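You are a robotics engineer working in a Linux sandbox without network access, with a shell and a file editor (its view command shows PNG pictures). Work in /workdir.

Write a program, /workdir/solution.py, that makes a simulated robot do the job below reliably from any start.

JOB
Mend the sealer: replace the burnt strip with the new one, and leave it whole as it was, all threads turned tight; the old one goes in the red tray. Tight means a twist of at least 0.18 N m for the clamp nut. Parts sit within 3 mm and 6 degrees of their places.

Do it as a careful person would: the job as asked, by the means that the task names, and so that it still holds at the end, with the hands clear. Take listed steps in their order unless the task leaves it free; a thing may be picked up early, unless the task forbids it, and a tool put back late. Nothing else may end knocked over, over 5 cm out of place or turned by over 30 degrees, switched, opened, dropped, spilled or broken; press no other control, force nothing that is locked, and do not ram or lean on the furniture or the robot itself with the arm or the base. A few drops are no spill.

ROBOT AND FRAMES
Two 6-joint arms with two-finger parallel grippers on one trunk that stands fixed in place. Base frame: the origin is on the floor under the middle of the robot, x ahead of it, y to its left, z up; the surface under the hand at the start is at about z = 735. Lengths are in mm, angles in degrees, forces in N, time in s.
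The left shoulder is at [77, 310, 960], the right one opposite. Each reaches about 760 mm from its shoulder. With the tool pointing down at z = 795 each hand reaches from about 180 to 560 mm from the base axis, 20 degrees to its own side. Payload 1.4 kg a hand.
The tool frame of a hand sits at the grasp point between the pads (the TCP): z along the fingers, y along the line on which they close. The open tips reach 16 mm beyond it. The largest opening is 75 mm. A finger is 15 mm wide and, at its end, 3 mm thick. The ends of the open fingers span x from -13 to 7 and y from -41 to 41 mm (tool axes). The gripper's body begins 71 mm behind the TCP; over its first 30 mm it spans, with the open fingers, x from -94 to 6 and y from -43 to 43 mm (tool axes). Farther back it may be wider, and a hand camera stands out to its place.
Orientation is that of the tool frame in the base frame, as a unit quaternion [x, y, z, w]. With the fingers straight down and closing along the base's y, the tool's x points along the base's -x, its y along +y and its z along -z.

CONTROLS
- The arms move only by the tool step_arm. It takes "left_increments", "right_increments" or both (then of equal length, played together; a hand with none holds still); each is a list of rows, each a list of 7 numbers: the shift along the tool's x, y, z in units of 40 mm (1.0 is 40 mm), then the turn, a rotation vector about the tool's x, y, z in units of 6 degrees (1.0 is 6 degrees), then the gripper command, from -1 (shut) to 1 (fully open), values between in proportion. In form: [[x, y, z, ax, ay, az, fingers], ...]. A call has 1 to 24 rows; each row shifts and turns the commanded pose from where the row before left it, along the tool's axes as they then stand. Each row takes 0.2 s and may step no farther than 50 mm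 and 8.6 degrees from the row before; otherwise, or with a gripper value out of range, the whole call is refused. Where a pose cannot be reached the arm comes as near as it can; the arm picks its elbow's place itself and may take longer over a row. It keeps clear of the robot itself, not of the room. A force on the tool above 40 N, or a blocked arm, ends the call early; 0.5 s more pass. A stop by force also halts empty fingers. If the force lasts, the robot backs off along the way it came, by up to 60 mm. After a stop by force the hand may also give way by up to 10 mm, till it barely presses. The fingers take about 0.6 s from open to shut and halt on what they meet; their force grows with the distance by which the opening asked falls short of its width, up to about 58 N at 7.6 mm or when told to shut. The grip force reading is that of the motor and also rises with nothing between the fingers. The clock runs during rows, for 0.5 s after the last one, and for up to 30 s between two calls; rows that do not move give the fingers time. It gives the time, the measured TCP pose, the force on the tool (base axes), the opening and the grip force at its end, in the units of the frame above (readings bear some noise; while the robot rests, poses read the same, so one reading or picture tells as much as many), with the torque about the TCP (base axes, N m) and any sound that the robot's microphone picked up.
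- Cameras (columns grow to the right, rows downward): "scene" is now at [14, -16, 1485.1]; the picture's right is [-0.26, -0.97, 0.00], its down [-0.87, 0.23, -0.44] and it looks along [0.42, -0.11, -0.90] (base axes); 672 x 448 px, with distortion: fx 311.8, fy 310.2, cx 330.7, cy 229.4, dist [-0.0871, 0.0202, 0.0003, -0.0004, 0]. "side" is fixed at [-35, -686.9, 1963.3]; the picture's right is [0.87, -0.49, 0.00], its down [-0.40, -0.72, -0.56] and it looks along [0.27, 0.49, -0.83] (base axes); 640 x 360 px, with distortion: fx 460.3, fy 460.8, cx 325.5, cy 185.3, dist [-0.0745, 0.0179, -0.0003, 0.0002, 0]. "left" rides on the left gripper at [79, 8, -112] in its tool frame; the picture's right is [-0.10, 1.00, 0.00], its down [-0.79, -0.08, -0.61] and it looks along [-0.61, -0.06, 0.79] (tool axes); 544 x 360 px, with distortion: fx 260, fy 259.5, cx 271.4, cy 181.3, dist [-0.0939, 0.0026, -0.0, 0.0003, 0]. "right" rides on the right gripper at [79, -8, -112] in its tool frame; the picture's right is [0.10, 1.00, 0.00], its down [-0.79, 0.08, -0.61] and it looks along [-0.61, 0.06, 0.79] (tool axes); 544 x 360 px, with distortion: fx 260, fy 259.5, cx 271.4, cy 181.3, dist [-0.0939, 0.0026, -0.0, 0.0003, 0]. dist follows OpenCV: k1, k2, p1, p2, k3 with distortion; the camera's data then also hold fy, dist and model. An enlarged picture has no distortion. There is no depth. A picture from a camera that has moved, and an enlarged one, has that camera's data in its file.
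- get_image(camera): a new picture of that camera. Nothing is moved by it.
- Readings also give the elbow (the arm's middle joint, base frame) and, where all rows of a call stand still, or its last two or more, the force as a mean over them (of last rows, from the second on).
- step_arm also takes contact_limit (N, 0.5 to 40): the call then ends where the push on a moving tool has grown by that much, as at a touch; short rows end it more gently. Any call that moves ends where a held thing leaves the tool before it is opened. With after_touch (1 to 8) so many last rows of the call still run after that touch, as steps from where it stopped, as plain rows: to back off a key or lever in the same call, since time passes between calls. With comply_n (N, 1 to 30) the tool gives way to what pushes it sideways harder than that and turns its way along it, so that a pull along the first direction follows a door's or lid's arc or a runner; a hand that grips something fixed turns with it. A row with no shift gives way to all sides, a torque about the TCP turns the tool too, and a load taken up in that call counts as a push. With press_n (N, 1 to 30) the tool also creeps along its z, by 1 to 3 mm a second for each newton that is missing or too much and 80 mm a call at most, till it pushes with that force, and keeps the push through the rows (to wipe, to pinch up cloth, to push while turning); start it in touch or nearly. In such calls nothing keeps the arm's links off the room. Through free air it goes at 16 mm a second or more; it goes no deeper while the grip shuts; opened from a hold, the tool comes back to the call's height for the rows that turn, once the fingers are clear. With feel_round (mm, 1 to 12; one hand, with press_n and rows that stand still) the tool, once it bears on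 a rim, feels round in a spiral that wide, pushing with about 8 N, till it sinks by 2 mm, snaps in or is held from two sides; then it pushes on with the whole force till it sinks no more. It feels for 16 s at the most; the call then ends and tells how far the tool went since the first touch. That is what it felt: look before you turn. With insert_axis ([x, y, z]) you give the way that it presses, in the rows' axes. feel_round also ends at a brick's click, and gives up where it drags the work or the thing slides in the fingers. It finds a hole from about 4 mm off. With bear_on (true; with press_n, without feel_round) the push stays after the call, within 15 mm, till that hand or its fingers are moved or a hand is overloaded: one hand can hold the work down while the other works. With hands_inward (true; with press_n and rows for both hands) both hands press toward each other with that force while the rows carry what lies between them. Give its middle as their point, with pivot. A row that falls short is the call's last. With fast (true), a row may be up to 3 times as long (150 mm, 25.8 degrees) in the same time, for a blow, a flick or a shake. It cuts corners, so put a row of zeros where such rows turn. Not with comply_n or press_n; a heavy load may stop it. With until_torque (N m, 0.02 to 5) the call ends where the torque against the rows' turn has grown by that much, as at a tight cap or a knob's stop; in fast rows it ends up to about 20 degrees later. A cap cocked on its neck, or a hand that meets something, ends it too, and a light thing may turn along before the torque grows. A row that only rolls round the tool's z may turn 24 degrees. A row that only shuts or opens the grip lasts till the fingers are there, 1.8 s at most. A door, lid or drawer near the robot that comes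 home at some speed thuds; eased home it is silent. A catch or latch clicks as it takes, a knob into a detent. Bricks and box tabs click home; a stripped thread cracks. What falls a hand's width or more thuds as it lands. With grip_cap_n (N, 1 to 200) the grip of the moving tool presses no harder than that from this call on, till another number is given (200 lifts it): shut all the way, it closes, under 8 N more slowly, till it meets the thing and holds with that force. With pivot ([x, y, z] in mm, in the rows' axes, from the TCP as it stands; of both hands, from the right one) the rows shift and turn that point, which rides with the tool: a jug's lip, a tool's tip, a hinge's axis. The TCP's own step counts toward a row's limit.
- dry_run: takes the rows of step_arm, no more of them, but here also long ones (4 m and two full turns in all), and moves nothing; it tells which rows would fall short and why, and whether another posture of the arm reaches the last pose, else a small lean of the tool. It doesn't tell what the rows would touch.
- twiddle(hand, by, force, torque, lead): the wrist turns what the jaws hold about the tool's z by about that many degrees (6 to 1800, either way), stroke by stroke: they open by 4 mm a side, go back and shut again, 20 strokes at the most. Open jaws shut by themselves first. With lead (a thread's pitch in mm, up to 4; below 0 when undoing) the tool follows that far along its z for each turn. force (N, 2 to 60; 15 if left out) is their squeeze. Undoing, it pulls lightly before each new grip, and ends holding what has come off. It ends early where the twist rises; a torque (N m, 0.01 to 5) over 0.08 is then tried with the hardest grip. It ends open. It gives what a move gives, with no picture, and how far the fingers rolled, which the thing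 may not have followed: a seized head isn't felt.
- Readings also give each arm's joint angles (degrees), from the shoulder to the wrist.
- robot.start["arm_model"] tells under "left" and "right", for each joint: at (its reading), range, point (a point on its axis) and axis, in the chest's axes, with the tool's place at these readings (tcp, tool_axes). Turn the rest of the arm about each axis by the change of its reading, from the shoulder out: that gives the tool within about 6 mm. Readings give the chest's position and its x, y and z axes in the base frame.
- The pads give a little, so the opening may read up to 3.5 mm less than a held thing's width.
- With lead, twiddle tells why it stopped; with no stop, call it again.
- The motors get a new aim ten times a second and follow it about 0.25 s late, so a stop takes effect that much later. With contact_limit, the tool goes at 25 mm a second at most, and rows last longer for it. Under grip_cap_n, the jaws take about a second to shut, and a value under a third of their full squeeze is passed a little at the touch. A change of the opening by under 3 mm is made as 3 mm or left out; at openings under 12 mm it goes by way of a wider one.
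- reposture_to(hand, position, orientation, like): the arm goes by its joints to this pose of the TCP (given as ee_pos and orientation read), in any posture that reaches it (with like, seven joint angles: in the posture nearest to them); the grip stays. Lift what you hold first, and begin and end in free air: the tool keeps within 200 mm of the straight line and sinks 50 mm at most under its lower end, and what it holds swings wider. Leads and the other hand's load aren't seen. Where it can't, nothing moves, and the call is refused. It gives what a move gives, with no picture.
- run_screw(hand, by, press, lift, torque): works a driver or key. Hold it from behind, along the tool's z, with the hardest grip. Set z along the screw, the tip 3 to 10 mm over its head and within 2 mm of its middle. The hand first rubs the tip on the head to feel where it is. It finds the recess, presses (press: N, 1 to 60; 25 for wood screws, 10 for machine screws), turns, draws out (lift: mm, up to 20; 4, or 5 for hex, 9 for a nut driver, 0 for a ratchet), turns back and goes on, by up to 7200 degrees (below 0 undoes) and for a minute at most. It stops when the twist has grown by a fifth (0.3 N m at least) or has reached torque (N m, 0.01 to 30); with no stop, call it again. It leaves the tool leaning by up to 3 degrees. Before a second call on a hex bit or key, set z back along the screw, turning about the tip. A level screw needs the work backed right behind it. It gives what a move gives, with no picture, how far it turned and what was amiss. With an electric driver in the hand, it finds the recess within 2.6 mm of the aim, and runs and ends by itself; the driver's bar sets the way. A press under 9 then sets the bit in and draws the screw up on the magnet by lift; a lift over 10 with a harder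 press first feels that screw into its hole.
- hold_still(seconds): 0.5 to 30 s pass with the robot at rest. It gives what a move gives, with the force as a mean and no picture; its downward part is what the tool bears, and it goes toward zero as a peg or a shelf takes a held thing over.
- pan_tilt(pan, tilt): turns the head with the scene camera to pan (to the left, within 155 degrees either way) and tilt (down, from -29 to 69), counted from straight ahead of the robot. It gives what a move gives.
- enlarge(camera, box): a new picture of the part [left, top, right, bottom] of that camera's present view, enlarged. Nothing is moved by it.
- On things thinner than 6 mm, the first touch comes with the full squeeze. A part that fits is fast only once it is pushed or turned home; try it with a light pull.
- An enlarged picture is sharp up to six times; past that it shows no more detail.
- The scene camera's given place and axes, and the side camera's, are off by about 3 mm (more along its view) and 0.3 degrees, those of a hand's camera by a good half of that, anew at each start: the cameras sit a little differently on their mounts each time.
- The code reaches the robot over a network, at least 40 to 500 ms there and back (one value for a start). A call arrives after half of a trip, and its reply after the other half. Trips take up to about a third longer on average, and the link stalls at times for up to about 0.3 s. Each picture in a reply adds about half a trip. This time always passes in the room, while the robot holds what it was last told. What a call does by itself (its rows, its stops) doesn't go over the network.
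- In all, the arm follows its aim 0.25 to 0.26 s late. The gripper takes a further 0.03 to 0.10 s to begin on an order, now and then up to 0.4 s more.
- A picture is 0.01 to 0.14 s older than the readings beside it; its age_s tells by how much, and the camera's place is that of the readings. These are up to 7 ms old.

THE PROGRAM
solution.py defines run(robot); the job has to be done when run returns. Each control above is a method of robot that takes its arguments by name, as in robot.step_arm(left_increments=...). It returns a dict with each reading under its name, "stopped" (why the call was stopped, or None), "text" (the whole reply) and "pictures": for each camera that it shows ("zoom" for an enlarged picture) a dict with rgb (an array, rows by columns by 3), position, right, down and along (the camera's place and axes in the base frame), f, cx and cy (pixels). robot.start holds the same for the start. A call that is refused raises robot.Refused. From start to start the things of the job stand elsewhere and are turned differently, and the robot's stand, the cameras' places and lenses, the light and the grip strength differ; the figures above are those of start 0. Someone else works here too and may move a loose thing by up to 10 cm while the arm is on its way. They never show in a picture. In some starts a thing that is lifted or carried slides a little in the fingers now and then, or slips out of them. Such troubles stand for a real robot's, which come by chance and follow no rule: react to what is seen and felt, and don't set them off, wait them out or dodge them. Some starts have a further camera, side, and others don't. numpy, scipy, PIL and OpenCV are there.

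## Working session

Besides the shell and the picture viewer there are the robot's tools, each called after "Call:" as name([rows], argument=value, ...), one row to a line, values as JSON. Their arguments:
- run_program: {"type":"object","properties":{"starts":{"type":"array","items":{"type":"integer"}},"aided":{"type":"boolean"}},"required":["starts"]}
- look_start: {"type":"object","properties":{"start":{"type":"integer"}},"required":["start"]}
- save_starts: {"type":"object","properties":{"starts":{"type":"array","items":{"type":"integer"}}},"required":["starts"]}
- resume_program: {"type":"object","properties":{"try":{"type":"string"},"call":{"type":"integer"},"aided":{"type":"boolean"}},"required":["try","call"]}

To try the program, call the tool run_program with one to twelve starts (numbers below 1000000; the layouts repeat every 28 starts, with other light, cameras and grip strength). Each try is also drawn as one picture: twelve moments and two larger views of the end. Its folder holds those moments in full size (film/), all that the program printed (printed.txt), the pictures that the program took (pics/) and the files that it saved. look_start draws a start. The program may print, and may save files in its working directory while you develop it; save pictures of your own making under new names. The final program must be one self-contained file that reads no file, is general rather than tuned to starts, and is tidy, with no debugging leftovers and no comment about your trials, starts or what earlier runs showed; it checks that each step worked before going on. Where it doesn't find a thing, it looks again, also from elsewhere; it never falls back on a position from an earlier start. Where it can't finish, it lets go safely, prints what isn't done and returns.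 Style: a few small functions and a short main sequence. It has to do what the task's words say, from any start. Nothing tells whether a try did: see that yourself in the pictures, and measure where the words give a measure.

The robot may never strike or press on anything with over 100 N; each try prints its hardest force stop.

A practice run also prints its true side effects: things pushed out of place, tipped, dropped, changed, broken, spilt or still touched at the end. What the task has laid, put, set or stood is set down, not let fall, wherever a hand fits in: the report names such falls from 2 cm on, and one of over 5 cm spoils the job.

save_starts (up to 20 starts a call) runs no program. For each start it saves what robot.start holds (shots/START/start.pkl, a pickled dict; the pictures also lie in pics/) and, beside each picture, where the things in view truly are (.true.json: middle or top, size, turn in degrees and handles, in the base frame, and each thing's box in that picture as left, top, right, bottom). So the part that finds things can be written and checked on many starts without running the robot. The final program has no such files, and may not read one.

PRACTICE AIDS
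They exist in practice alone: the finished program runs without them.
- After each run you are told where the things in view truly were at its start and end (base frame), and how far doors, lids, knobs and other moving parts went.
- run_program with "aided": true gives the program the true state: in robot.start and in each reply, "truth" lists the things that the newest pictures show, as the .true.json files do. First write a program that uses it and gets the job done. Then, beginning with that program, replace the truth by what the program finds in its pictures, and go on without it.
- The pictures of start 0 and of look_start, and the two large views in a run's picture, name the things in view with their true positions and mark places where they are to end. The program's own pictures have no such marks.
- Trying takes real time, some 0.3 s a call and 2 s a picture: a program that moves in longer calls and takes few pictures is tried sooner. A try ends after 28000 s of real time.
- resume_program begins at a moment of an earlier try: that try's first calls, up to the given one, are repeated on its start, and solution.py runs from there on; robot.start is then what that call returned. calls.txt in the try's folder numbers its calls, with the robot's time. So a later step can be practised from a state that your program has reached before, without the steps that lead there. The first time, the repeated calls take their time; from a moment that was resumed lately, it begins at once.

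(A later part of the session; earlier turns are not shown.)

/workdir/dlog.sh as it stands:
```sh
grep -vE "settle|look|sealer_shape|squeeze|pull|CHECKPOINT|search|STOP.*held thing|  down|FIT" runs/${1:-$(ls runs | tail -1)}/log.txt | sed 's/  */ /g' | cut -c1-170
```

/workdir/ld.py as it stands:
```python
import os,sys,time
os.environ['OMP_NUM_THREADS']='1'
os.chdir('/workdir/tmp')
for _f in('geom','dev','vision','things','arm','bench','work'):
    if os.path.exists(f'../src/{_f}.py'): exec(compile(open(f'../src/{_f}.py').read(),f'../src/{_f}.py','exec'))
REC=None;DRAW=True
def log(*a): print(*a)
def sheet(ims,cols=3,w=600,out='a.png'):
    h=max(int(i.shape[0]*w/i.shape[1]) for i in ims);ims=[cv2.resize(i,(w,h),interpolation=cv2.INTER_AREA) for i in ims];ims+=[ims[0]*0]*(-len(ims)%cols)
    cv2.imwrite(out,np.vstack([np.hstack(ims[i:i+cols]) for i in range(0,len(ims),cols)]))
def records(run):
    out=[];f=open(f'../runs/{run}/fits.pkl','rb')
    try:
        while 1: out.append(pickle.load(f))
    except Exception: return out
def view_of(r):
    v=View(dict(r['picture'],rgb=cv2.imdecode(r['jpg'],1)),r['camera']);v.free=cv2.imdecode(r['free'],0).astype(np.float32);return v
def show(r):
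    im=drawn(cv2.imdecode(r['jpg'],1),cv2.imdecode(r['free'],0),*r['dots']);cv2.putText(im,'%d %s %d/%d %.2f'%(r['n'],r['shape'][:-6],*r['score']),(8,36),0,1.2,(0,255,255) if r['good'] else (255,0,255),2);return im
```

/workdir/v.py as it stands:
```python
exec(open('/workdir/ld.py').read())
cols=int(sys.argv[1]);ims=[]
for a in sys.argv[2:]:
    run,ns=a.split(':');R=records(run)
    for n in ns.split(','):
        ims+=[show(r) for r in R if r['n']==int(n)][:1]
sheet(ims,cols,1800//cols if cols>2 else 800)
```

```bash
cd /workdir && bash dlog.sh | head -90
```

```text
[329 543] SOUND ['heard: thud']
[329 543] DROPPED 0.15 0
[336 550] surveyed new strip [-134.5 -273.76 -58. 0. 0. 90. ] ERR [ 2. -4. -8.] yaw 0.0 TRUE [-136. -270. -50.] yaw -90.0 tilt 0
[336 550] MOVE new strip seat right [-134.5 -273.76] 90 0 [0. 0.] 90 True -30.0
[340 556] found new strip [-137.54 -270.83 -49.82] 90 0 0 False ERR [-0.96 -1.08 0.18] yaw 0.3 TRUE [-136. -270. -50.] yaw -90.0 tilt 0
[345 560] found new strip [-137.63 -270.86 -49.73] 90 0 0 False ERR [-1.06 -1.13 0.27] yaw 0.2 TRUE [-136. -270. -50.] yaw -90.0 tilt 0
[349 566] hold [ 0.3 0.53 -1.11 0.66 0.65 0.02] ERR [-0.95 -1.71 -1.09] yaw -0.0 TRUE [-136. -270. -6.] yaw -90.0 tilt 0
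[350 568] STOP out of reach ['clock: 567.5', 'right hand out of reach, approached as far as the arm can: row 5 (row 5: joint 4 at its end (1 is at the shoulder); short by
[351 569] MISHAP the right arm was stopped on its way: out of reach
[359 581] MOVE new strip seat right [-160. 0.29] 90 0 [0. 0.] 90 True -30.0
[362 582] found new strip [-162.27 1.23 -56.53] 90 0 0 False ERR [-0.19 -1.09 1.47] yaw 0.0 TRUE [-162. 2. -58.] yaw -90.0 tilt 0
[366 585] found new strip [-162.14 1.93 -56.3 ] 90 0 1 False ERR [-0.07 -0.42 1.7 ] yaw 0.1 TRUE [-162. 2. -58.] yaw -90.0 tilt 0
[371 592] hold [-1.25 0.46 -1.98 0.61 0.58 0.16] ERR [ 0.32 -0.81 0.87] yaw 0.2 TRUE [-161. 1. -15.] yaw -90.0 tilt 0
[373 596] SOUND ['heard: thud']
[373 596] DROPPED 0.3 0
[380 604] surveyed new strip [-112.41 -225.8 -58. 0. 0. 90. ] ERR [ 0. -5. -2.] yaw 0.0 TRUE [-112. -221. -56.] yaw -90.0 tilt 1
[380 604] MOVE new strip seat right [-112.41 -225.8 ] 90 0 [0. 0.] 90 True -30.0
[384 609] found new strip [-112.59 -222.58 -55.47] 90 0 1 False ERR [-0.18 -1.87 0.53] yaw 0.4 TRUE [-112. -221. -56.] yaw -90.0 tilt 1
[387 612] found new strip [-112.56 -221.82 -55.22] 90 0 2 False ERR [-0.18 -1.17 0.78] yaw 0.3 TRUE [-112. -221. -56.] yaw -90.0 tilt 1
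[391 617] hold [ 0.62 0.41 2.21 0.3 -1.22 0.02] ERR [ 0.03 -0.87 0.23] yaw 0.6 TRUE [-112. -221. -12.] yaw -90.0 tilt 1
[393 620] SOUND ['heard: thud']
[393 620] DROPPED 0.45 0
[400 628] surveyed new strip [ -90.33 -179.84 -58. 0. 0. 88. ] ERR [ 4. -2. -8.] yaw -2.0 TRUE [ -94. -178. -50.] yaw -90.0 tilt 5
[400 628] MOVE new strip seat right [ -90.33 -179.84] 88 0 [-160. 0.29] 90 False -55.0
[404 634] found new strip [ -94.62 -180.78 -52.01] 90 0 2 False ERR [-0.3 -3.15 -2.01] yaw 0.3 TRUE [ -94. -178. -50.] yaw -90.0 tilt 5
[407 636] found new strip [ -94.84 -179.37 -50.55] 90 0 4 False ERR [-0.52 -1.92 -0.56] yaw 0.1 TRUE [ -94. -178. -50.] yaw -90.0 tilt 5
[414 644] hold [-0.76 0.42 -1.3 0.38 -0.05 0.07] ERR [-0.42 -2.13 0.11] yaw -0.6 TRUE [ -94. -178. -7.] yaw -89.0 tilt 5
[416 648] MISHAP the right arm was stopped on its way: stopped in row 5 (right hand): the held thing left the tool; the commanded pose is now the measured one
[423 655] surveyed new strip [-116.24 -133.79 -58. 0. 0. 96. ] ERR [ 1. -1. -2.] yaw 0.0 TRUE [-117. -133. -56.] yaw -84.0 tilt 23
[423 655] MOVE new strip seat right [-116.24 -133.79] 96 0 [0. 0.] 90 True -30.0
[427 661] found new strip [-121.32 -125.31 -67.98] 96 0 0 False ERR [ -3.93 7.48 -11.98] yaw 0.1 TRUE [-117. -133. -56.] yaw -84.0 tilt 23
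[432 665] found new strip [-118.46 -140.37 -66.63] 96 0 1 False ERR [ -1.23 -7.69 -10.63] yaw 0.1 TRUE [-117. -133. -56.] yaw -84.0 tilt 23
[432 665] MISHAP the new strip has been moved
[435 670] MOVE new strip seat right [-118.46 -140.37] 96 0 [0. 0.] 90 True -30.0
[439 671] found new strip [-120.15 -122.69 -67.8 ] 96 0 1 False ERR [ -2.98 10.01 -11.8 ] yaw 0.1 TRUE [-117. -133. -56.] yaw -84.0 tilt 23
[439 671] MISHAP the new strip has been moved
[442 676] MOVE new strip seat right [-120.15 -122.69] 96 0 [-160. 0.29] 90 False -55.0
[445 677] found new strip [-121.15 -121.11 -68.36] 96 0 1 False ERR [ -3.93 11.56 -12.36] yaw 0.2 TRUE [-117. -133. -56.] yaw -84.0 tilt 23
[454 681] found new strip [-119.16 -132.26 -45.84] 96 180 1 False ERR [0.02 0.79 0.56] yaw 0.5 TRUE [-117. -133. -56.] yaw -84.0 tilt 23
[454 681] MISHAP the new strip has been moved
[457 689] TURN right [-119.16 -132.26] 96 180 True -30.0
[460 692] found new strip [-119.23 -132.57 -45.03] 96 180 1 False ERR [-0.08 0.5 1.36] yaw 0.3 TRUE [-117. -133. -56.] yaw -84.0 tilt 23
[463 694] found new strip [-119.1 -132.15 -44.87] 96 180 1 False ERR [0.06 0.93 1.53] yaw 0.3 TRUE [-117. -133. -56.] yaw -84.0 tilt 23
[467 700] hold [ -7.06 -1.05 15.82 -177.11 0.65 -31.73] ERR [ 1.97 -1.43 16.74] yaw -0.3 TRUE [-119. -133. -14.] yaw -84.0 tilt 20
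[467 700] tip at [ 73.88 -329.01 -58.06] 72 [-0.84 0.35 0.42]
[471 709] tipped [ 4.13 0.75 2.94 -0.08 -1.19 0.17] [-1.6 0.4 2.5]
[479 720] surveyed new strip [ 87.47 -294.16 -58. 0. 0. 92. ] ERR [-3. 0. 0.] yaw 0.0 TRUE [ 91. -294. -58.] yaw -88.0 tilt 0
[479 720] CRASH t.pose, place, final = bench.plan(part, goal)
 ~~~~~~~~~~^^^^^^^^^^^^
 File "solution.py", line 942, in plan
 onward = self.choose_grip(part) and goal is not None
 ~~~~~~~~~~~~~~~~^^^^^^
 File "solution.py", line 938, in choose_grip
 raise Failed(f'there is no getting at the {part.name}')
<run_path>.Failed: there is no getting at the new strip
```

```bash
cd /workdir && export OMP_NUM_THREADS=1 && grep -E "^\[(42[4-9]|43[0-2]|44[6-9]|45[0-4]) " runs/026_start781/log.txt | grep -v settle | cut -c1-150; python3 v.py 3 026_start781:426,427,432,449,454,467
```

```text
[426 661]    look [ 0.47  0.99  0.01 -0.25  0.29  0.06] tip [-109.94 -188.22   -9.63] sd [0.37 0.59 0.28]
[427 661]    found new strip [-121.32 -125.31  -67.98] 96 0 0 False ERR [ -3.93   7.48 -11.98] yaw 0.1 TRUE [-117. -133.  -56.] yaw -84.0 tilt 23
[430 665]    look [ 1.23  0.2   0.29  0.04 -0.04  0.06] tip [-117.14 -155.03  -48.45] sd [0.24 0.63 0.22]
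[431 665]    FIT strip_shape BAD 303 329 0.29
[431 665]    search new strip [(array([-119.32, -127.31,   96.  ]), 0.63), (array([-21.19, -55.49,  68.  ]), 0.14)]
[432 665]    found new strip [-118.46 -140.37  -66.63] 96 0 1 False ERR [ -1.23  -7.69 -10.63] yaw 0.1 TRUE [-117. -133.  -56.] yaw -84.0 tilt 23
[432 665] MISHAP the new strip has been moved
[448 681]    look [ 0.43  0.01  0.33  0.1  -0.04 -0.07] tip [-114.56 -175.66  -50.09] sd [0.27 0.68 0.24]
[449 681]    FIT strip_shape BAD 303 329 0.25
[449 681]    search new strip [(array([-117.17, -133.11,   96.  ]), 0.61), (array([-21.08, -79.29,  70.  ]), 0.15)]
[450 681]    FIT strip_shape BAD 304 329 0.27
[451 681]    FIT strip_shape BAD 154 329 0.08
[452 681]    FIT strip_shape BAD 218 246 0.22
[452 681]    search new strip [(array([-117.17, -133.11,   96.  ]), 0.61), (array([-21.08, -79.29,  70.  ]), 0.15)]
[453 681]    FIT strip_shape BAD 221 246 0.25
[454 681]    found new strip [-119.16 -132.26  -45.84] 96 180 1 False ERR [0.02 0.79 0.56] yaw 0.5 TRUE [-117. -133.  -56.] yaw -84.0 tilt 23
[454 681] MISHAP the new strip has been moved
```

View /workdir/tmp/a.png

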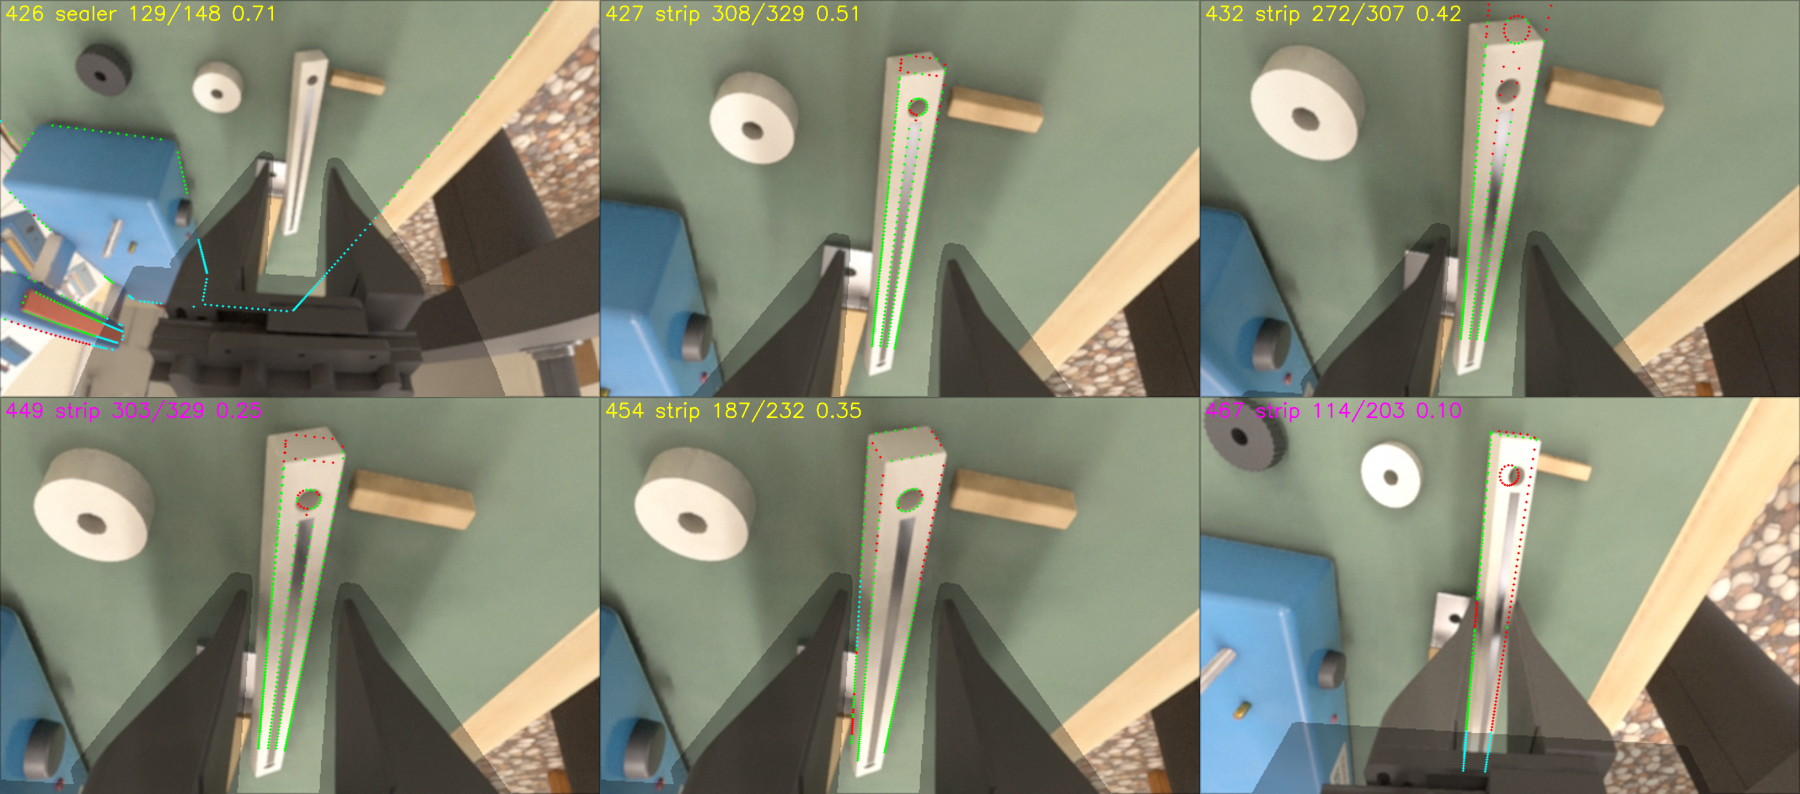

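```bash
cd /workdir && wc -l src/*.py && cat src/head.py src/geom.py src/dev.py src/vision.py
```

```text
  231 src/arm.py
  228 src/bench.py
   58 src/dev.py
   95 src/geom.py
    6 src/head.py
  138 src/oldvis.py
  143 src/things.py
  237 src/vision.py
  370 src/work.py
 1506 total
"""Replaces the sealer's burnt strip.

The nuts, collars and cover are taken off and parked on the mat, the strips are exchanged, and all
is put back and tightened. Things are found by fitting their outlines to the pictures. The arms'
readings are too rough for the pins and studs, so each hand keeps correcting them by the sealer.
"""
import itertools

import cv2
import numpy as np
from numpy.linalg import inv, norm
from scipy.ndimage import gaussian_filter1d
from scipy.spatial.transform import Rotation


class Mishap(Exception):
    """A step went other than planned; it may be tried again."""


class Failed(Exception):
    """A step can't be done."""


class OutOfView(Exception):
    """An outline lies outside the picture."""


# ---------------------------------------------------------------- poses (4 x 4; mm and degrees)

def unit(v):
    return v / (norm(v, axis=-1, keepdims=True) + 1e-12)


def pose(position=(0, 0, 0), axes=np.eye(3)):
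    T = np.eye(4)
    T[:3, :3], T[:3, 3] = axes, position
    return T


def twist(x):
    return pose(x[:3], cv2.Rodrigues(np.radians(np.array(x[3:6], float)))[0])


def untwist(T):
    return np.r_[T[:3, 3], np.degrees(Rotation.from_matrix(T[:3, :3]).as_rotvec())]


def at(x=0, y=0, z=0, yaw=0):
    return twist([x, y, z, 0, 0, yaw])


def tilt(roll=0, pitch=0):
    return twist([0, 0, 0, 0, pitch, 0]) @ twist([0, 0, 0, roll, 0, 0])


def apply(T, points):
    return np.asarray(points) @ T[:3, :3].T + T[:3, 3]


def nudge(T, x):
    """T shifted and turned about its own origin, in the outer frame's axes."""
    return pose(T[:3, 3] + x[:3], twist(x)[:3, :3] @ T[:3, :3])


def gap(A, B):
    """The nudge that takes B to A."""
    return np.r_[A[:3, 3] - B[:3, 3], untwist(A @ inv(B))[3:]]


def raised(T, height):
    return pose((0, 0, height)) @ T


def yaw_of(T):
    return np.degrees(np.arctan2(T[1, 0], T[0, 0]))


def roll_of(T):
    """By how many degrees a thing lies turned about its x axis, in quarter turns."""
    return 90 * round(np.degrees(np.arctan2(T[2, 1], T[2, 2])) / 90)


def upright(T):
    return at(*T[:3, 3], yaw_of(T))


def line(start, end, pace=25):
    """Poses from start to end, at most pace mm and 7.5 degrees apart."""
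    a, b = untwist(start), untwist(end)
    count = int(max(norm((b - a)[:3]) / pace, norm((b - a)[3:]) / 7.5)) + 1
    return [twist(x) for x in np.linspace(a, b, count + 1)]


def spread(*deviations):
    return np.diag(np.square(deviations, dtype=float))


def outside(points, low, high):
    """How far each point lies outside a box."""
    return np.maximum(np.subtract(low, points), np.subtract(points, high)).max(-1)

import pickle, json, os, time
np.set_printoptions(precision=2, suppress=True, linewidth=200)
LOG = open('log.txt', 'w'); REC = open('fits.pkl', 'wb'); DRAW = False; FITS = []
class Proxy:
    n = 0; last = {}; truth = []; pic = None; bench = None
    def __init__(s, robot): s.robot = robot; s.start = robot.start; s.Refused = robot.Refused; Proxy.last = robot.start; Proxy.start0 = {k: {c: dict(p, rgb=None) for c, p in v.items()} if k == 'pictures' else v for k, v in robot.start.items()}; Proxy.truth = robot.start.get('truth', [])
    def __getattr__(s, name):
        def call(**kw):
            r = getattr(s.robot, name)(**kw); Proxy.n += 1
            if 'clock' in r: Proxy.last = r
            if r.get('pictures') and 'truth' in r: Proxy.truth = r['truth']
            if any(w in r['text'] for w in ('thud', 'click', 'crack', 'sound')): log('SOUND', [l for l in r['text'].split('\n') if any(w in l for w in ('thud', 'click', 'crack', 'sound'))])
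            return r
        return call
def log(*a): print('[%d %.0f]' % (Proxy.n, Proxy.last.get('clock', 0)), *a, file=LOG, flush=True)
def true_S():
    S = Proxy.bench and Proxy.bench.sealer
    return None if S is None else at(round((S[0, 3] + 5) / 50) * 50 - 5, round(S[1, 3] / 50) * 50, 804)
def truly(part, seen):
    """seen - true, in the sealer's frame"""
    S = true_S(); key = part.name.split()[-1] if 'strip' not in part.name else part.name
    ts = [t for t in Proxy.truth if 'centre' in t and t['name'].endswith(key)]
    if not ts or S is None: return ''
    seen = S @ inv(Proxy.bench.sealer) @ seen; c = apply(seen, [0, 0, part.size[2] / 2])
    t = min(ts, key=lambda t: norm(t['centre'] - c))
    return 'ERR %s yaw %.1f TRUE %s yaw %s tilt %s' % (c - t['centre'], 0 if part.round else (yaw_of(seen) - t['yaw'] + 90) % 180 - 90, t['centre'] - S[:3, 3] - [0, 0, part.size[2] / 2], t['yaw'], t['tilt'])
def save(tag, bench):
    arms = [dict({k: v for k, v in vars(a).items() if k not in ('robot', 'wide', 'part')}, part=a.part and a.part.name) for a in bench.arms]
    parts = {n: {k: v for k, v in vars(p).items() if k in ('pose', 'seated', 'upset', 'grip')} for n, p in bench.parts.items()}
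    pickle.dump((Proxy.n, bench.sealer, arms, parts, Proxy.start0), open('ck_%d.pkl' % Proxy.n, 'wb')); log('CHECKPOINT', tag, 'call', Proxy.n)
def restore(path, robot):
    n, S, arms, parts, start = pickle.load(open(path, 'rb')); Proxy.n = n; Proxy.start0 = start
    robot.start = dict(start, **robot.start); robot.start['pictures'] = {c: dict(p, rgb=np.zeros((360, 544, 3), np.uint8)) for c, p in start['pictures'].items()}; bench = Proxy.bench = Bench(robot); bench.sealer = S
    for a, d in zip(bench.arms, arms): vars(a).update(d); a.part = a.part and bench.parts[a.part]
    if 'rests' in parts:
        T = parts.pop('rests')['pose']; bench.parts['left rest'].pose, bench.parts['right rest'].pose = T @ at(50), T @ at(-50)
    for n, d in parts.items(): vars(bench.parts[n]).update(d)
    return bench
def log_view(arm, picture, view, around): view.n = Proxy.n; view.side = arm.side if arm else 'scene'; view.held = bool(arm and arm.part); view.hand = arm and arm.hand(); view.opening = arm and arm.opening
DOTS = [None, None]
def log_dots(*a): DOTS[0] = a
def log_try(k, count, share, weakest, good):
    if DOTS[1] is None or good or (not DOTS[1][-1] and count > DOTS[1][1].sum()): DOTS[1] = (*DOTS[0], weakest, k, good)
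def log_fit(view, guess, shape, doubt, pivot, placed, good):
    if DOTS[1] is None: log('   FIT', shape.__name__, 'out of view'); return
    pixels, matched, seen, x, weakest, k, _ = DOTS[1]; DOTS[1] = None; result = placed(x); log_fit2(view, pixels, matched, seen, weakest, guess, shape, doubt, pivot, result, good)
def log_fit2(view, pixels, matched, seen, weakest, guess, shape, doubt, pivot, result, good):
    n = getattr(view, 'n', Proxy.n)
    if not good or weakest < .25: log('   FIT', shape.__name__, 'good' if good else 'BAD', matched.sum(), seen.sum(), round(weakest, 2))
    if REC:
        pickle.dump(dict(n=n, side=getattr(view, 'side', 'scene'), jpg=cv2.imencode('.jpg', view.rgb.astype(np.uint8), [1, 95, cv2.IMWRITE_JPEG_SAMPLING_FACTOR, cv2.IMWRITE_JPEG_SAMPLING_FACTOR_444])[1], free=cv2.imencode('.png', view.free.astype(np.uint8))[1], picture={k: v for k, v in view.picture.items() if k != 'rgb'}, camera=view.camera, hand=getattr(view, 'hand', None), held=getattr(view, 'held', False), opening=getattr(view, 'opening', 0),
            guess=guess, shape=shape.__name__, doubt=doubt, pivot=pivot, result=result, good=good, score=(matched.sum(), seen.sum(), weakest), truth=Proxy.truth, S=Proxy.bench and Proxy.bench.sealer, trueS=true_S(), dots=(pixels.astype(np.float32), matched, seen)), REC); REC.flush()
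    if DRAW: FITS.append(drawn(view.rgb, view.free, pixels, matched, seen)); del FITS[:-24]
def drawn(rgb, free, pixels, matched, seen):
    im = cv2.resize(np.clip(255 * (rgb[..., ::-1] / 255.) ** .7 * (.7 + .3 * free[..., None]), 0, 255).astype(np.uint8), None, fx=2, fy=2, interpolation=cv2.INTER_CUBIC)
    for u, m, s in zip(pixels, matched, seen):
        cv2.circle(im, tuple(int((a + .5) * 32 - 8) for a in u), 28, (0, 255, 0) if m else (0, 0, 255) if s else (255, 255, 0), -1, cv2.LINE_AA, 4)
    return im

# ---------------------------------------------------------------- pictures

MAT_TINT = np.array([-.12, -.22])  # log(red / green) and log(blue / green) of the green mat
TONES = {  # how much a tint belongs to one of the sealer's plain colours, from 0 to 1
    'blue': lambda r, b, light: np.clip((b - r - .15) / .5, 0, 1),
    'red': lambda r, b, light: np.clip((r - .3) / .4, 0, 1),
    'green': lambda r, b, light: np.clip([(.25 - r) / .4, (.15 - b) / .2, (5.5 - light) / .3], 0, 1).prod(0)}
UNSURE = ['green', 'faint']  # kinds of edge that count where they show, but may well not show


def sample(image, pixels):
    return cv2.remap(image, pixels.astype(np.float32), None, cv2.INTER_LINEAR)


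class View:
    """A picture with its camera's lens and pose, and a mask of where it shows the room."""

    def __init__(self, picture, camera=None):
        axes = np.transpose([picture['right'], picture['down'], picture['along']])
        stated = pose(picture['position'], Rotation.from_matrix(axes).as_matrix())
        self.camera = stated if camera is None else camera
        self.focal = np.array([picture['f'], picture.get('fy', picture['f'])])
        self.centre = np.array([picture['cx'], picture['cy']])
        self.lens = np.array(picture.get('dist', [0] * 5), float)
        self.rgb = picture['rgb'].astype(np.float32)
        self.picture = picture  # dev
        r, g, b = cv2.split(np.log(cv2.GaussianBlur(self.rgb, (0, 0), .7) + 8))
        self.tint = np.dstack([r - g, b - g, (r + g + b) / 3])
        self.free = np.zeros(r.shape, np.float32)
        self.free[1:-1, 1:-1] = 1

    def project(self, points):
        seen = apply(inv(self.camera), points)
        xy = seen[..., :2] / np.maximum(seen[..., 2:], 1e-3)
        k1, k2, p1, p2, _ = self.lens
        r2 = np.minimum((xy * xy).sum(-1, keepdims=True), 2.6)
        xy = np.clip(xy, -9, 9)
        bent = xy * (1 + k1 * r2 + k2 * r2 * r2) + 2 * xy[..., :1] * xy[..., 1:] * [p1, p2]
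        return self.centre + self.focal * (bent + (r2 + 2 * xy * xy) * [p2, p1])

    def mask(self, corners):
        outline = cv2.convexHull(self.project(corners).astype(np.int32))
        cv2.fillConvexPoly(self.free, outline, 0)
        cv2.polylines(self.free, [outline], True, 0, int(self.focal[0] / 45))

    def likeness(self, colour):
        """How much each pixel has a colour, which is given relative to the mat's."""
        green = norm(self.tint[..., :2] - MAT_TINT, axis=2) < .12
        mat = np.median(self.tint[green], 0) if green.sum() > 200 else np.r_[MAT_TINT, 4.4]
        red, blue, light = cv2.split((self.tint - mat).astype(np.float32))
        (r, b), leeway, (darkest, lightest) = colour
        off = np.maximum(darkest - light, 0) + np.maximum(light - lightest, 0)
        return np.exp(-((red - r) ** 2 + (blue - b) ** 2) / (2 * leeway ** 2) - off ** 2 / .06)


def enlarged(robot, camera, pixels, wide, zoom):
    """An enlarged picture that holds some pixels of a camera's wide view."""
    size = np.array(wide.free.shape[::-1])
    low, high = np.clip(pixels.min(0) - 15, 0, size), np.clip(pixels.max(0) + 15, 0, size)
    half = np.maximum(high - low, size / zoom) / 2
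    middle = np.clip((low + high) / 2, half, size - half)
    box = [int(v) for v in (*(middle - half), *(middle + half))]
    return robot.enlarge(camera=camera, box=box)['pictures']['zoom']


def search(view, colour, size, frame, level, span, usable):
    """Finds an upright patch of a colour and size, within span of a frame's origin.

    usable(points) weighs the places, from 0 to 1. Returns the best pose and its score."""
    step, (length, width, height) = 2, size
    x, y = np.meshgrid(*(np.arange(-half, half + 1, step) for half in span), indexing='ij')
    points = apply(frame, np.dstack([x, y, np.full(x.shape, level + .75 * height)]))
    pixels = view.project(points)
    free = sample(view.free, pixels)
    match = sample(view.likeness(colour), pixels) * free + .3 * (1 - free)
    weight = usable(points)
    reach = int(length / 2 + 16) // step * step
    u, v = np.meshgrid(*[np.arange(-reach, reach + 1, step)] * 2, indexing='ij')
    best = -1, None
    for yaw in range(0, 180, 2) if length > width else [0]:
        along, across = apply(at(yaw=-yaw), np.dstack([u, v, u * 0])).transpose(2, 0, 1)[:2]
        outside = (np.maximum(abs(along) - length / 2, abs(across) - width / 2) if length > width
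                   else np.hypot(u, v) - width / 2)
        inner, rim = outside < 0, (outside > 3) & (outside < 14)
        kernel = (inner / inner.sum() - rim / rim.sum()).astype(np.float32)
        score = cv2.filter2D(match, -1, kernel, borderType=cv2.BORDER_CONSTANT) * weight
        i = np.unravel_index(score.argmax(), score.shape)
        if score[i] > best[0]:
            best = score[i], frame @ at(x[i], y[i], level, yaw)
    return best[1], best[0]


# An edge set is an array [points, outward normals, tangents] x count x 3, in a thing's frame.

def box_edges(eye, low, high, spacing, radius=0, creases=False):
    """The outline of a box with rounded edges, as seen from eye."""
    low, high, axes, edges = np.add(low, radius), np.subtract(high, radius), np.eye(3), []
    for a, sb, sc in itertools.product(range(3), (-1, 1), (-1, 1)):
        b, c = (a + 1) % 3, (a + 2) % 3
        corner = axes[b] * (high if sb > 0 else low) + axes[c] * (high if sc > 0 else low)
        faces = int(sb * (eye - corner)[b] > 0) + int(sc * (eye - corner)[c] > 0)
        if faces == 1 or faces == 2 and creases:
            normal = unit(np.cross(axes[a], eye - corner))
            normal *= 1 if normal @ (sb * axes[b] + sc * axes[c]) > 0 else -1
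            stops = np.linspace(low[a], high[a], int((high - low)[a] / spacing) + 2)[1:-1]
            edges += [(corner + radius * normal + s * axes[a], normal, axes[a]) for s in stops]
    return np.reshape(edges, (-1, 3, 3)).transpose(1, 0, 2)


def flat_edges(low, high, z, spacing):
    """The outline of a level rectangle."""
    above = np.r_[np.add(low, high) / 2, z + 1e4]
    return box_edges(above, (*low, z), (*high, z), spacing)


def ring_edges(centre, radius, count):
    angle = np.linspace(0, 2 * np.pi, count, endpoint=False)
    normal = np.c_[np.cos(angle), np.sin(angle), 0 * angle]
    return np.array([centre + radius * normal, normal, np.cross([0, 0, 1], normal)])


def hidden(eye, points, low, high):
    """Whether a box stands between the eye and each point."""
    ray = points - eye + 1e-6
    a, b = (np.array(low) - eye) / ray, (np.array(high) - eye) / ray
    enter, leave = np.minimum(a, b).max(-1), np.maximum(a, b).min(-1)
    return (enter < leave) & (enter < 1) & (leave > 0)


def trace(view, place, shape, pivot):
    """A shape's edge points in the picture, their normals, and how a nudge about pivot moves them."""
    sets = shape(apply(inv(place), view.camera[:3, 3]))
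    points, normals, tangents = np.concatenate([edges for _, edges in sets], 1) @ place[:3, :3].T
    tones = np.concatenate([[tone] * edges.shape[1] for tone, edges in sets])
    points += place[:3, 3]
    pixels = view.project(points)
    shift = lambda step: view.project(points + step) - pixels
    across = unit(shift(tangents * .1))[:, ::-1] * [1, -1]
    across *= np.where((shift(normals * .1) * across).sum(1) < 0, -1, 1)[:, None]
    slope = np.stack([(shift(axis * .01) * across).sum(1) * 100 for axis in np.eye(3)], 1)
    J = np.c_[slope, np.radians(np.cross(points - pivot, slope))]
    near = (pixels > -30).all(1) & (pixels < np.add(view.free.shape[::-1], 30)).all(1)
    if near.sum() < 10:
        raise OutOfView
    return pixels[near], across[near], J[near], tones[near]


def contrast(view, pixels, across, tones, reach):
    """How strong an edge lies at each offset from each point, and where that can be seen."""
    probes = pixels[:, None] + across[:, None] * np.arange(-reach - 3, reach + 4)[:, None]
    step = lambda rows: cv2.filter2D(rows, -1, np.array([[1, 1, 1, 0, -1, -1, -1]]) / 3)[:, 3:-3]
    tint = sample(view.tint, probes)
    strength = np.tanh(norm(step(tint), axis=2) / .25)
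    for tone, shade in TONES.items():
        if tone in tones:
            strength[tones == tone] = np.maximum(step(shade(*cv2.split(tint))), 0)[tones == tone]
    free = cv2.erode(sample(view.free, probes), np.ones((1, 7)))[:, 3:-3] > .99
    return strength * free, free


def crossing(view, pixels, across):
    """Moves rough edge points to where the colour is halfway between the two sides."""
    offsets = np.arange(-3, 3.1, .5)
    for _ in range(2):
        colours = sample(view.rgb, pixels[:, None] + across[:, None] * offsets[:, None])
        inner, outer = colours[:, :2].mean(1, keepdims=True), colours[:, -2:].mean(1, keepdims=True)
        share = ((colours - outer) * (inner - outer)).sum(2) / (((inner - outer) ** 2).sum(2) + 1)
        pixels = pixels + across * (np.clip(share, 0, 1).mean(1, keepdims=True) - .5) * 6.5
    return pixels


def fit_roughly(view, outline, x, doubt, random):
    """Improves a nudge x of an outline by trying many at random, ever closer round the best."""
    scatter, prior = doubt, inv(doubt)
    for _ in range(2):
        pixels, across, J, tones = outline(x)
        reach = int(np.clip(3.5 * np.percentile(((J @ scatter) * J).sum(1), 80) ** .5, 12, 70))
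        strength, step = contrast(view, pixels, across, tones, reach)[0], np.zeros(6)
        for blur in reach / np.array([5, 6, 8, 12]):
            soft = gaussian_filter1d(strength, blur, axis=1) * blur
            soft[:, [0, -1]] = 0
            tries = random.multivariate_normal(step, scatter, 1500)
            columns = np.clip(np.rint(tries @ J.T).astype(int) + reach, 0, 2 * reach)
            gain = soft[np.arange(len(soft)), columns].sum(1) - (((tries + x) @ prior) * (tries + x)).sum(1) / 2
            best = tries[np.argsort(-gain)[:40]]
            step, scatter = best.mean(0), np.cov(best.T) * 1.5
        x, scatter = x + step, scatter * 4 + doubt * .01
    return x


def fit_finely(view, outline, x, doubt):
    """Refines a nudge by least squares. Returns it, its covariance, and how well the edges agree: in
    how many points, and in what share of all, of those for the worst-told direction, and of the marks."""
    prior = inv(doubt)
    for reach, scale in (8, 3), (5, 1.5), (3, .8), (3, .6):
        pixels, across, J, tones = outline(x)
        strength, free = contrast(view, pixels, across, tones, reach)
        peak, seen = strength.argmax(1) - reach, free.all(1)
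        found = seen & (strength.max(1) > .35) & (abs(peak) < reach)
        offset = ((crossing(view, pixels + across * peak[:, None], across) - pixels) * across).sum(1)
        step = np.zeros(6)
        for _ in range(5):
            weight = found / (1 + ((offset - J @ step) / scale) ** 2)
            information = J.T @ (J * weight[:, None]) + prior
            step = np.linalg.solve(information, J.T @ (weight * offset) - prior @ x)
        x = x + step
    matched = found & (abs(offset - J @ step) < 1.3)
    seen &= matched | ~np.isin(tones, UNSURE)
    shares = np.linalg.solve(J[seen].T @ J[seen] + prior, J[matched].T @ J[matched] + prior)
    share, marks = ((matched[kind].sum() + .1) / (seen[kind].sum() + .1) for kind in (seen, tones == 'mark'))
    log_dots(pixels + across * (J @ step)[:, None], matched, seen, x)
    return x, inv(information), matched.sum(), share, np.linalg.eigvals(shares).real.min(), marks


def fit(view, guess, shape, doubt, pivot, least=.3, marked=False):
    """Lays a shape's edges on the picture's, starting round a guess with a covariance about pivot.

    Returns the pose and its covariance, or None twice unless most of the outline agrees with it,
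    at least a given share of the evidence for each single direction, and if asked its marks."""
    placed = lambda x: pose(pivot) @ twist(x) @ pose(-pivot) @ guess
    outline = lambda x: trace(view, placed(x), shape, pivot)
    random, best, most, quality = np.random.default_rng(0), (None, None), 45, 0
    for k in range(12):
        try:
            x = random.multivariate_normal(np.zeros(6), doubt * bool(k))
            x = fit_roughly(view, outline, x, doubt, random)
            x, blur, count, share, weakest, marks = fit_finely(view, outline, x, doubt)
        except OutOfView:
            continue
        log_try(k, count, share, weakest, count > most and share > .55 and weakest > least and marks >= .4 * marked)
        if count > most and share > .55 and weakest > least and marks >= .4 * marked:
            best, most, quality = (placed(x), blur), count, min(share, weakest + .45)
        if quality > .85 - .03 * k:
            break
    log_fit(view, guess, shape, doubt, pivot, placed, best[0] is not None)
    return best
```

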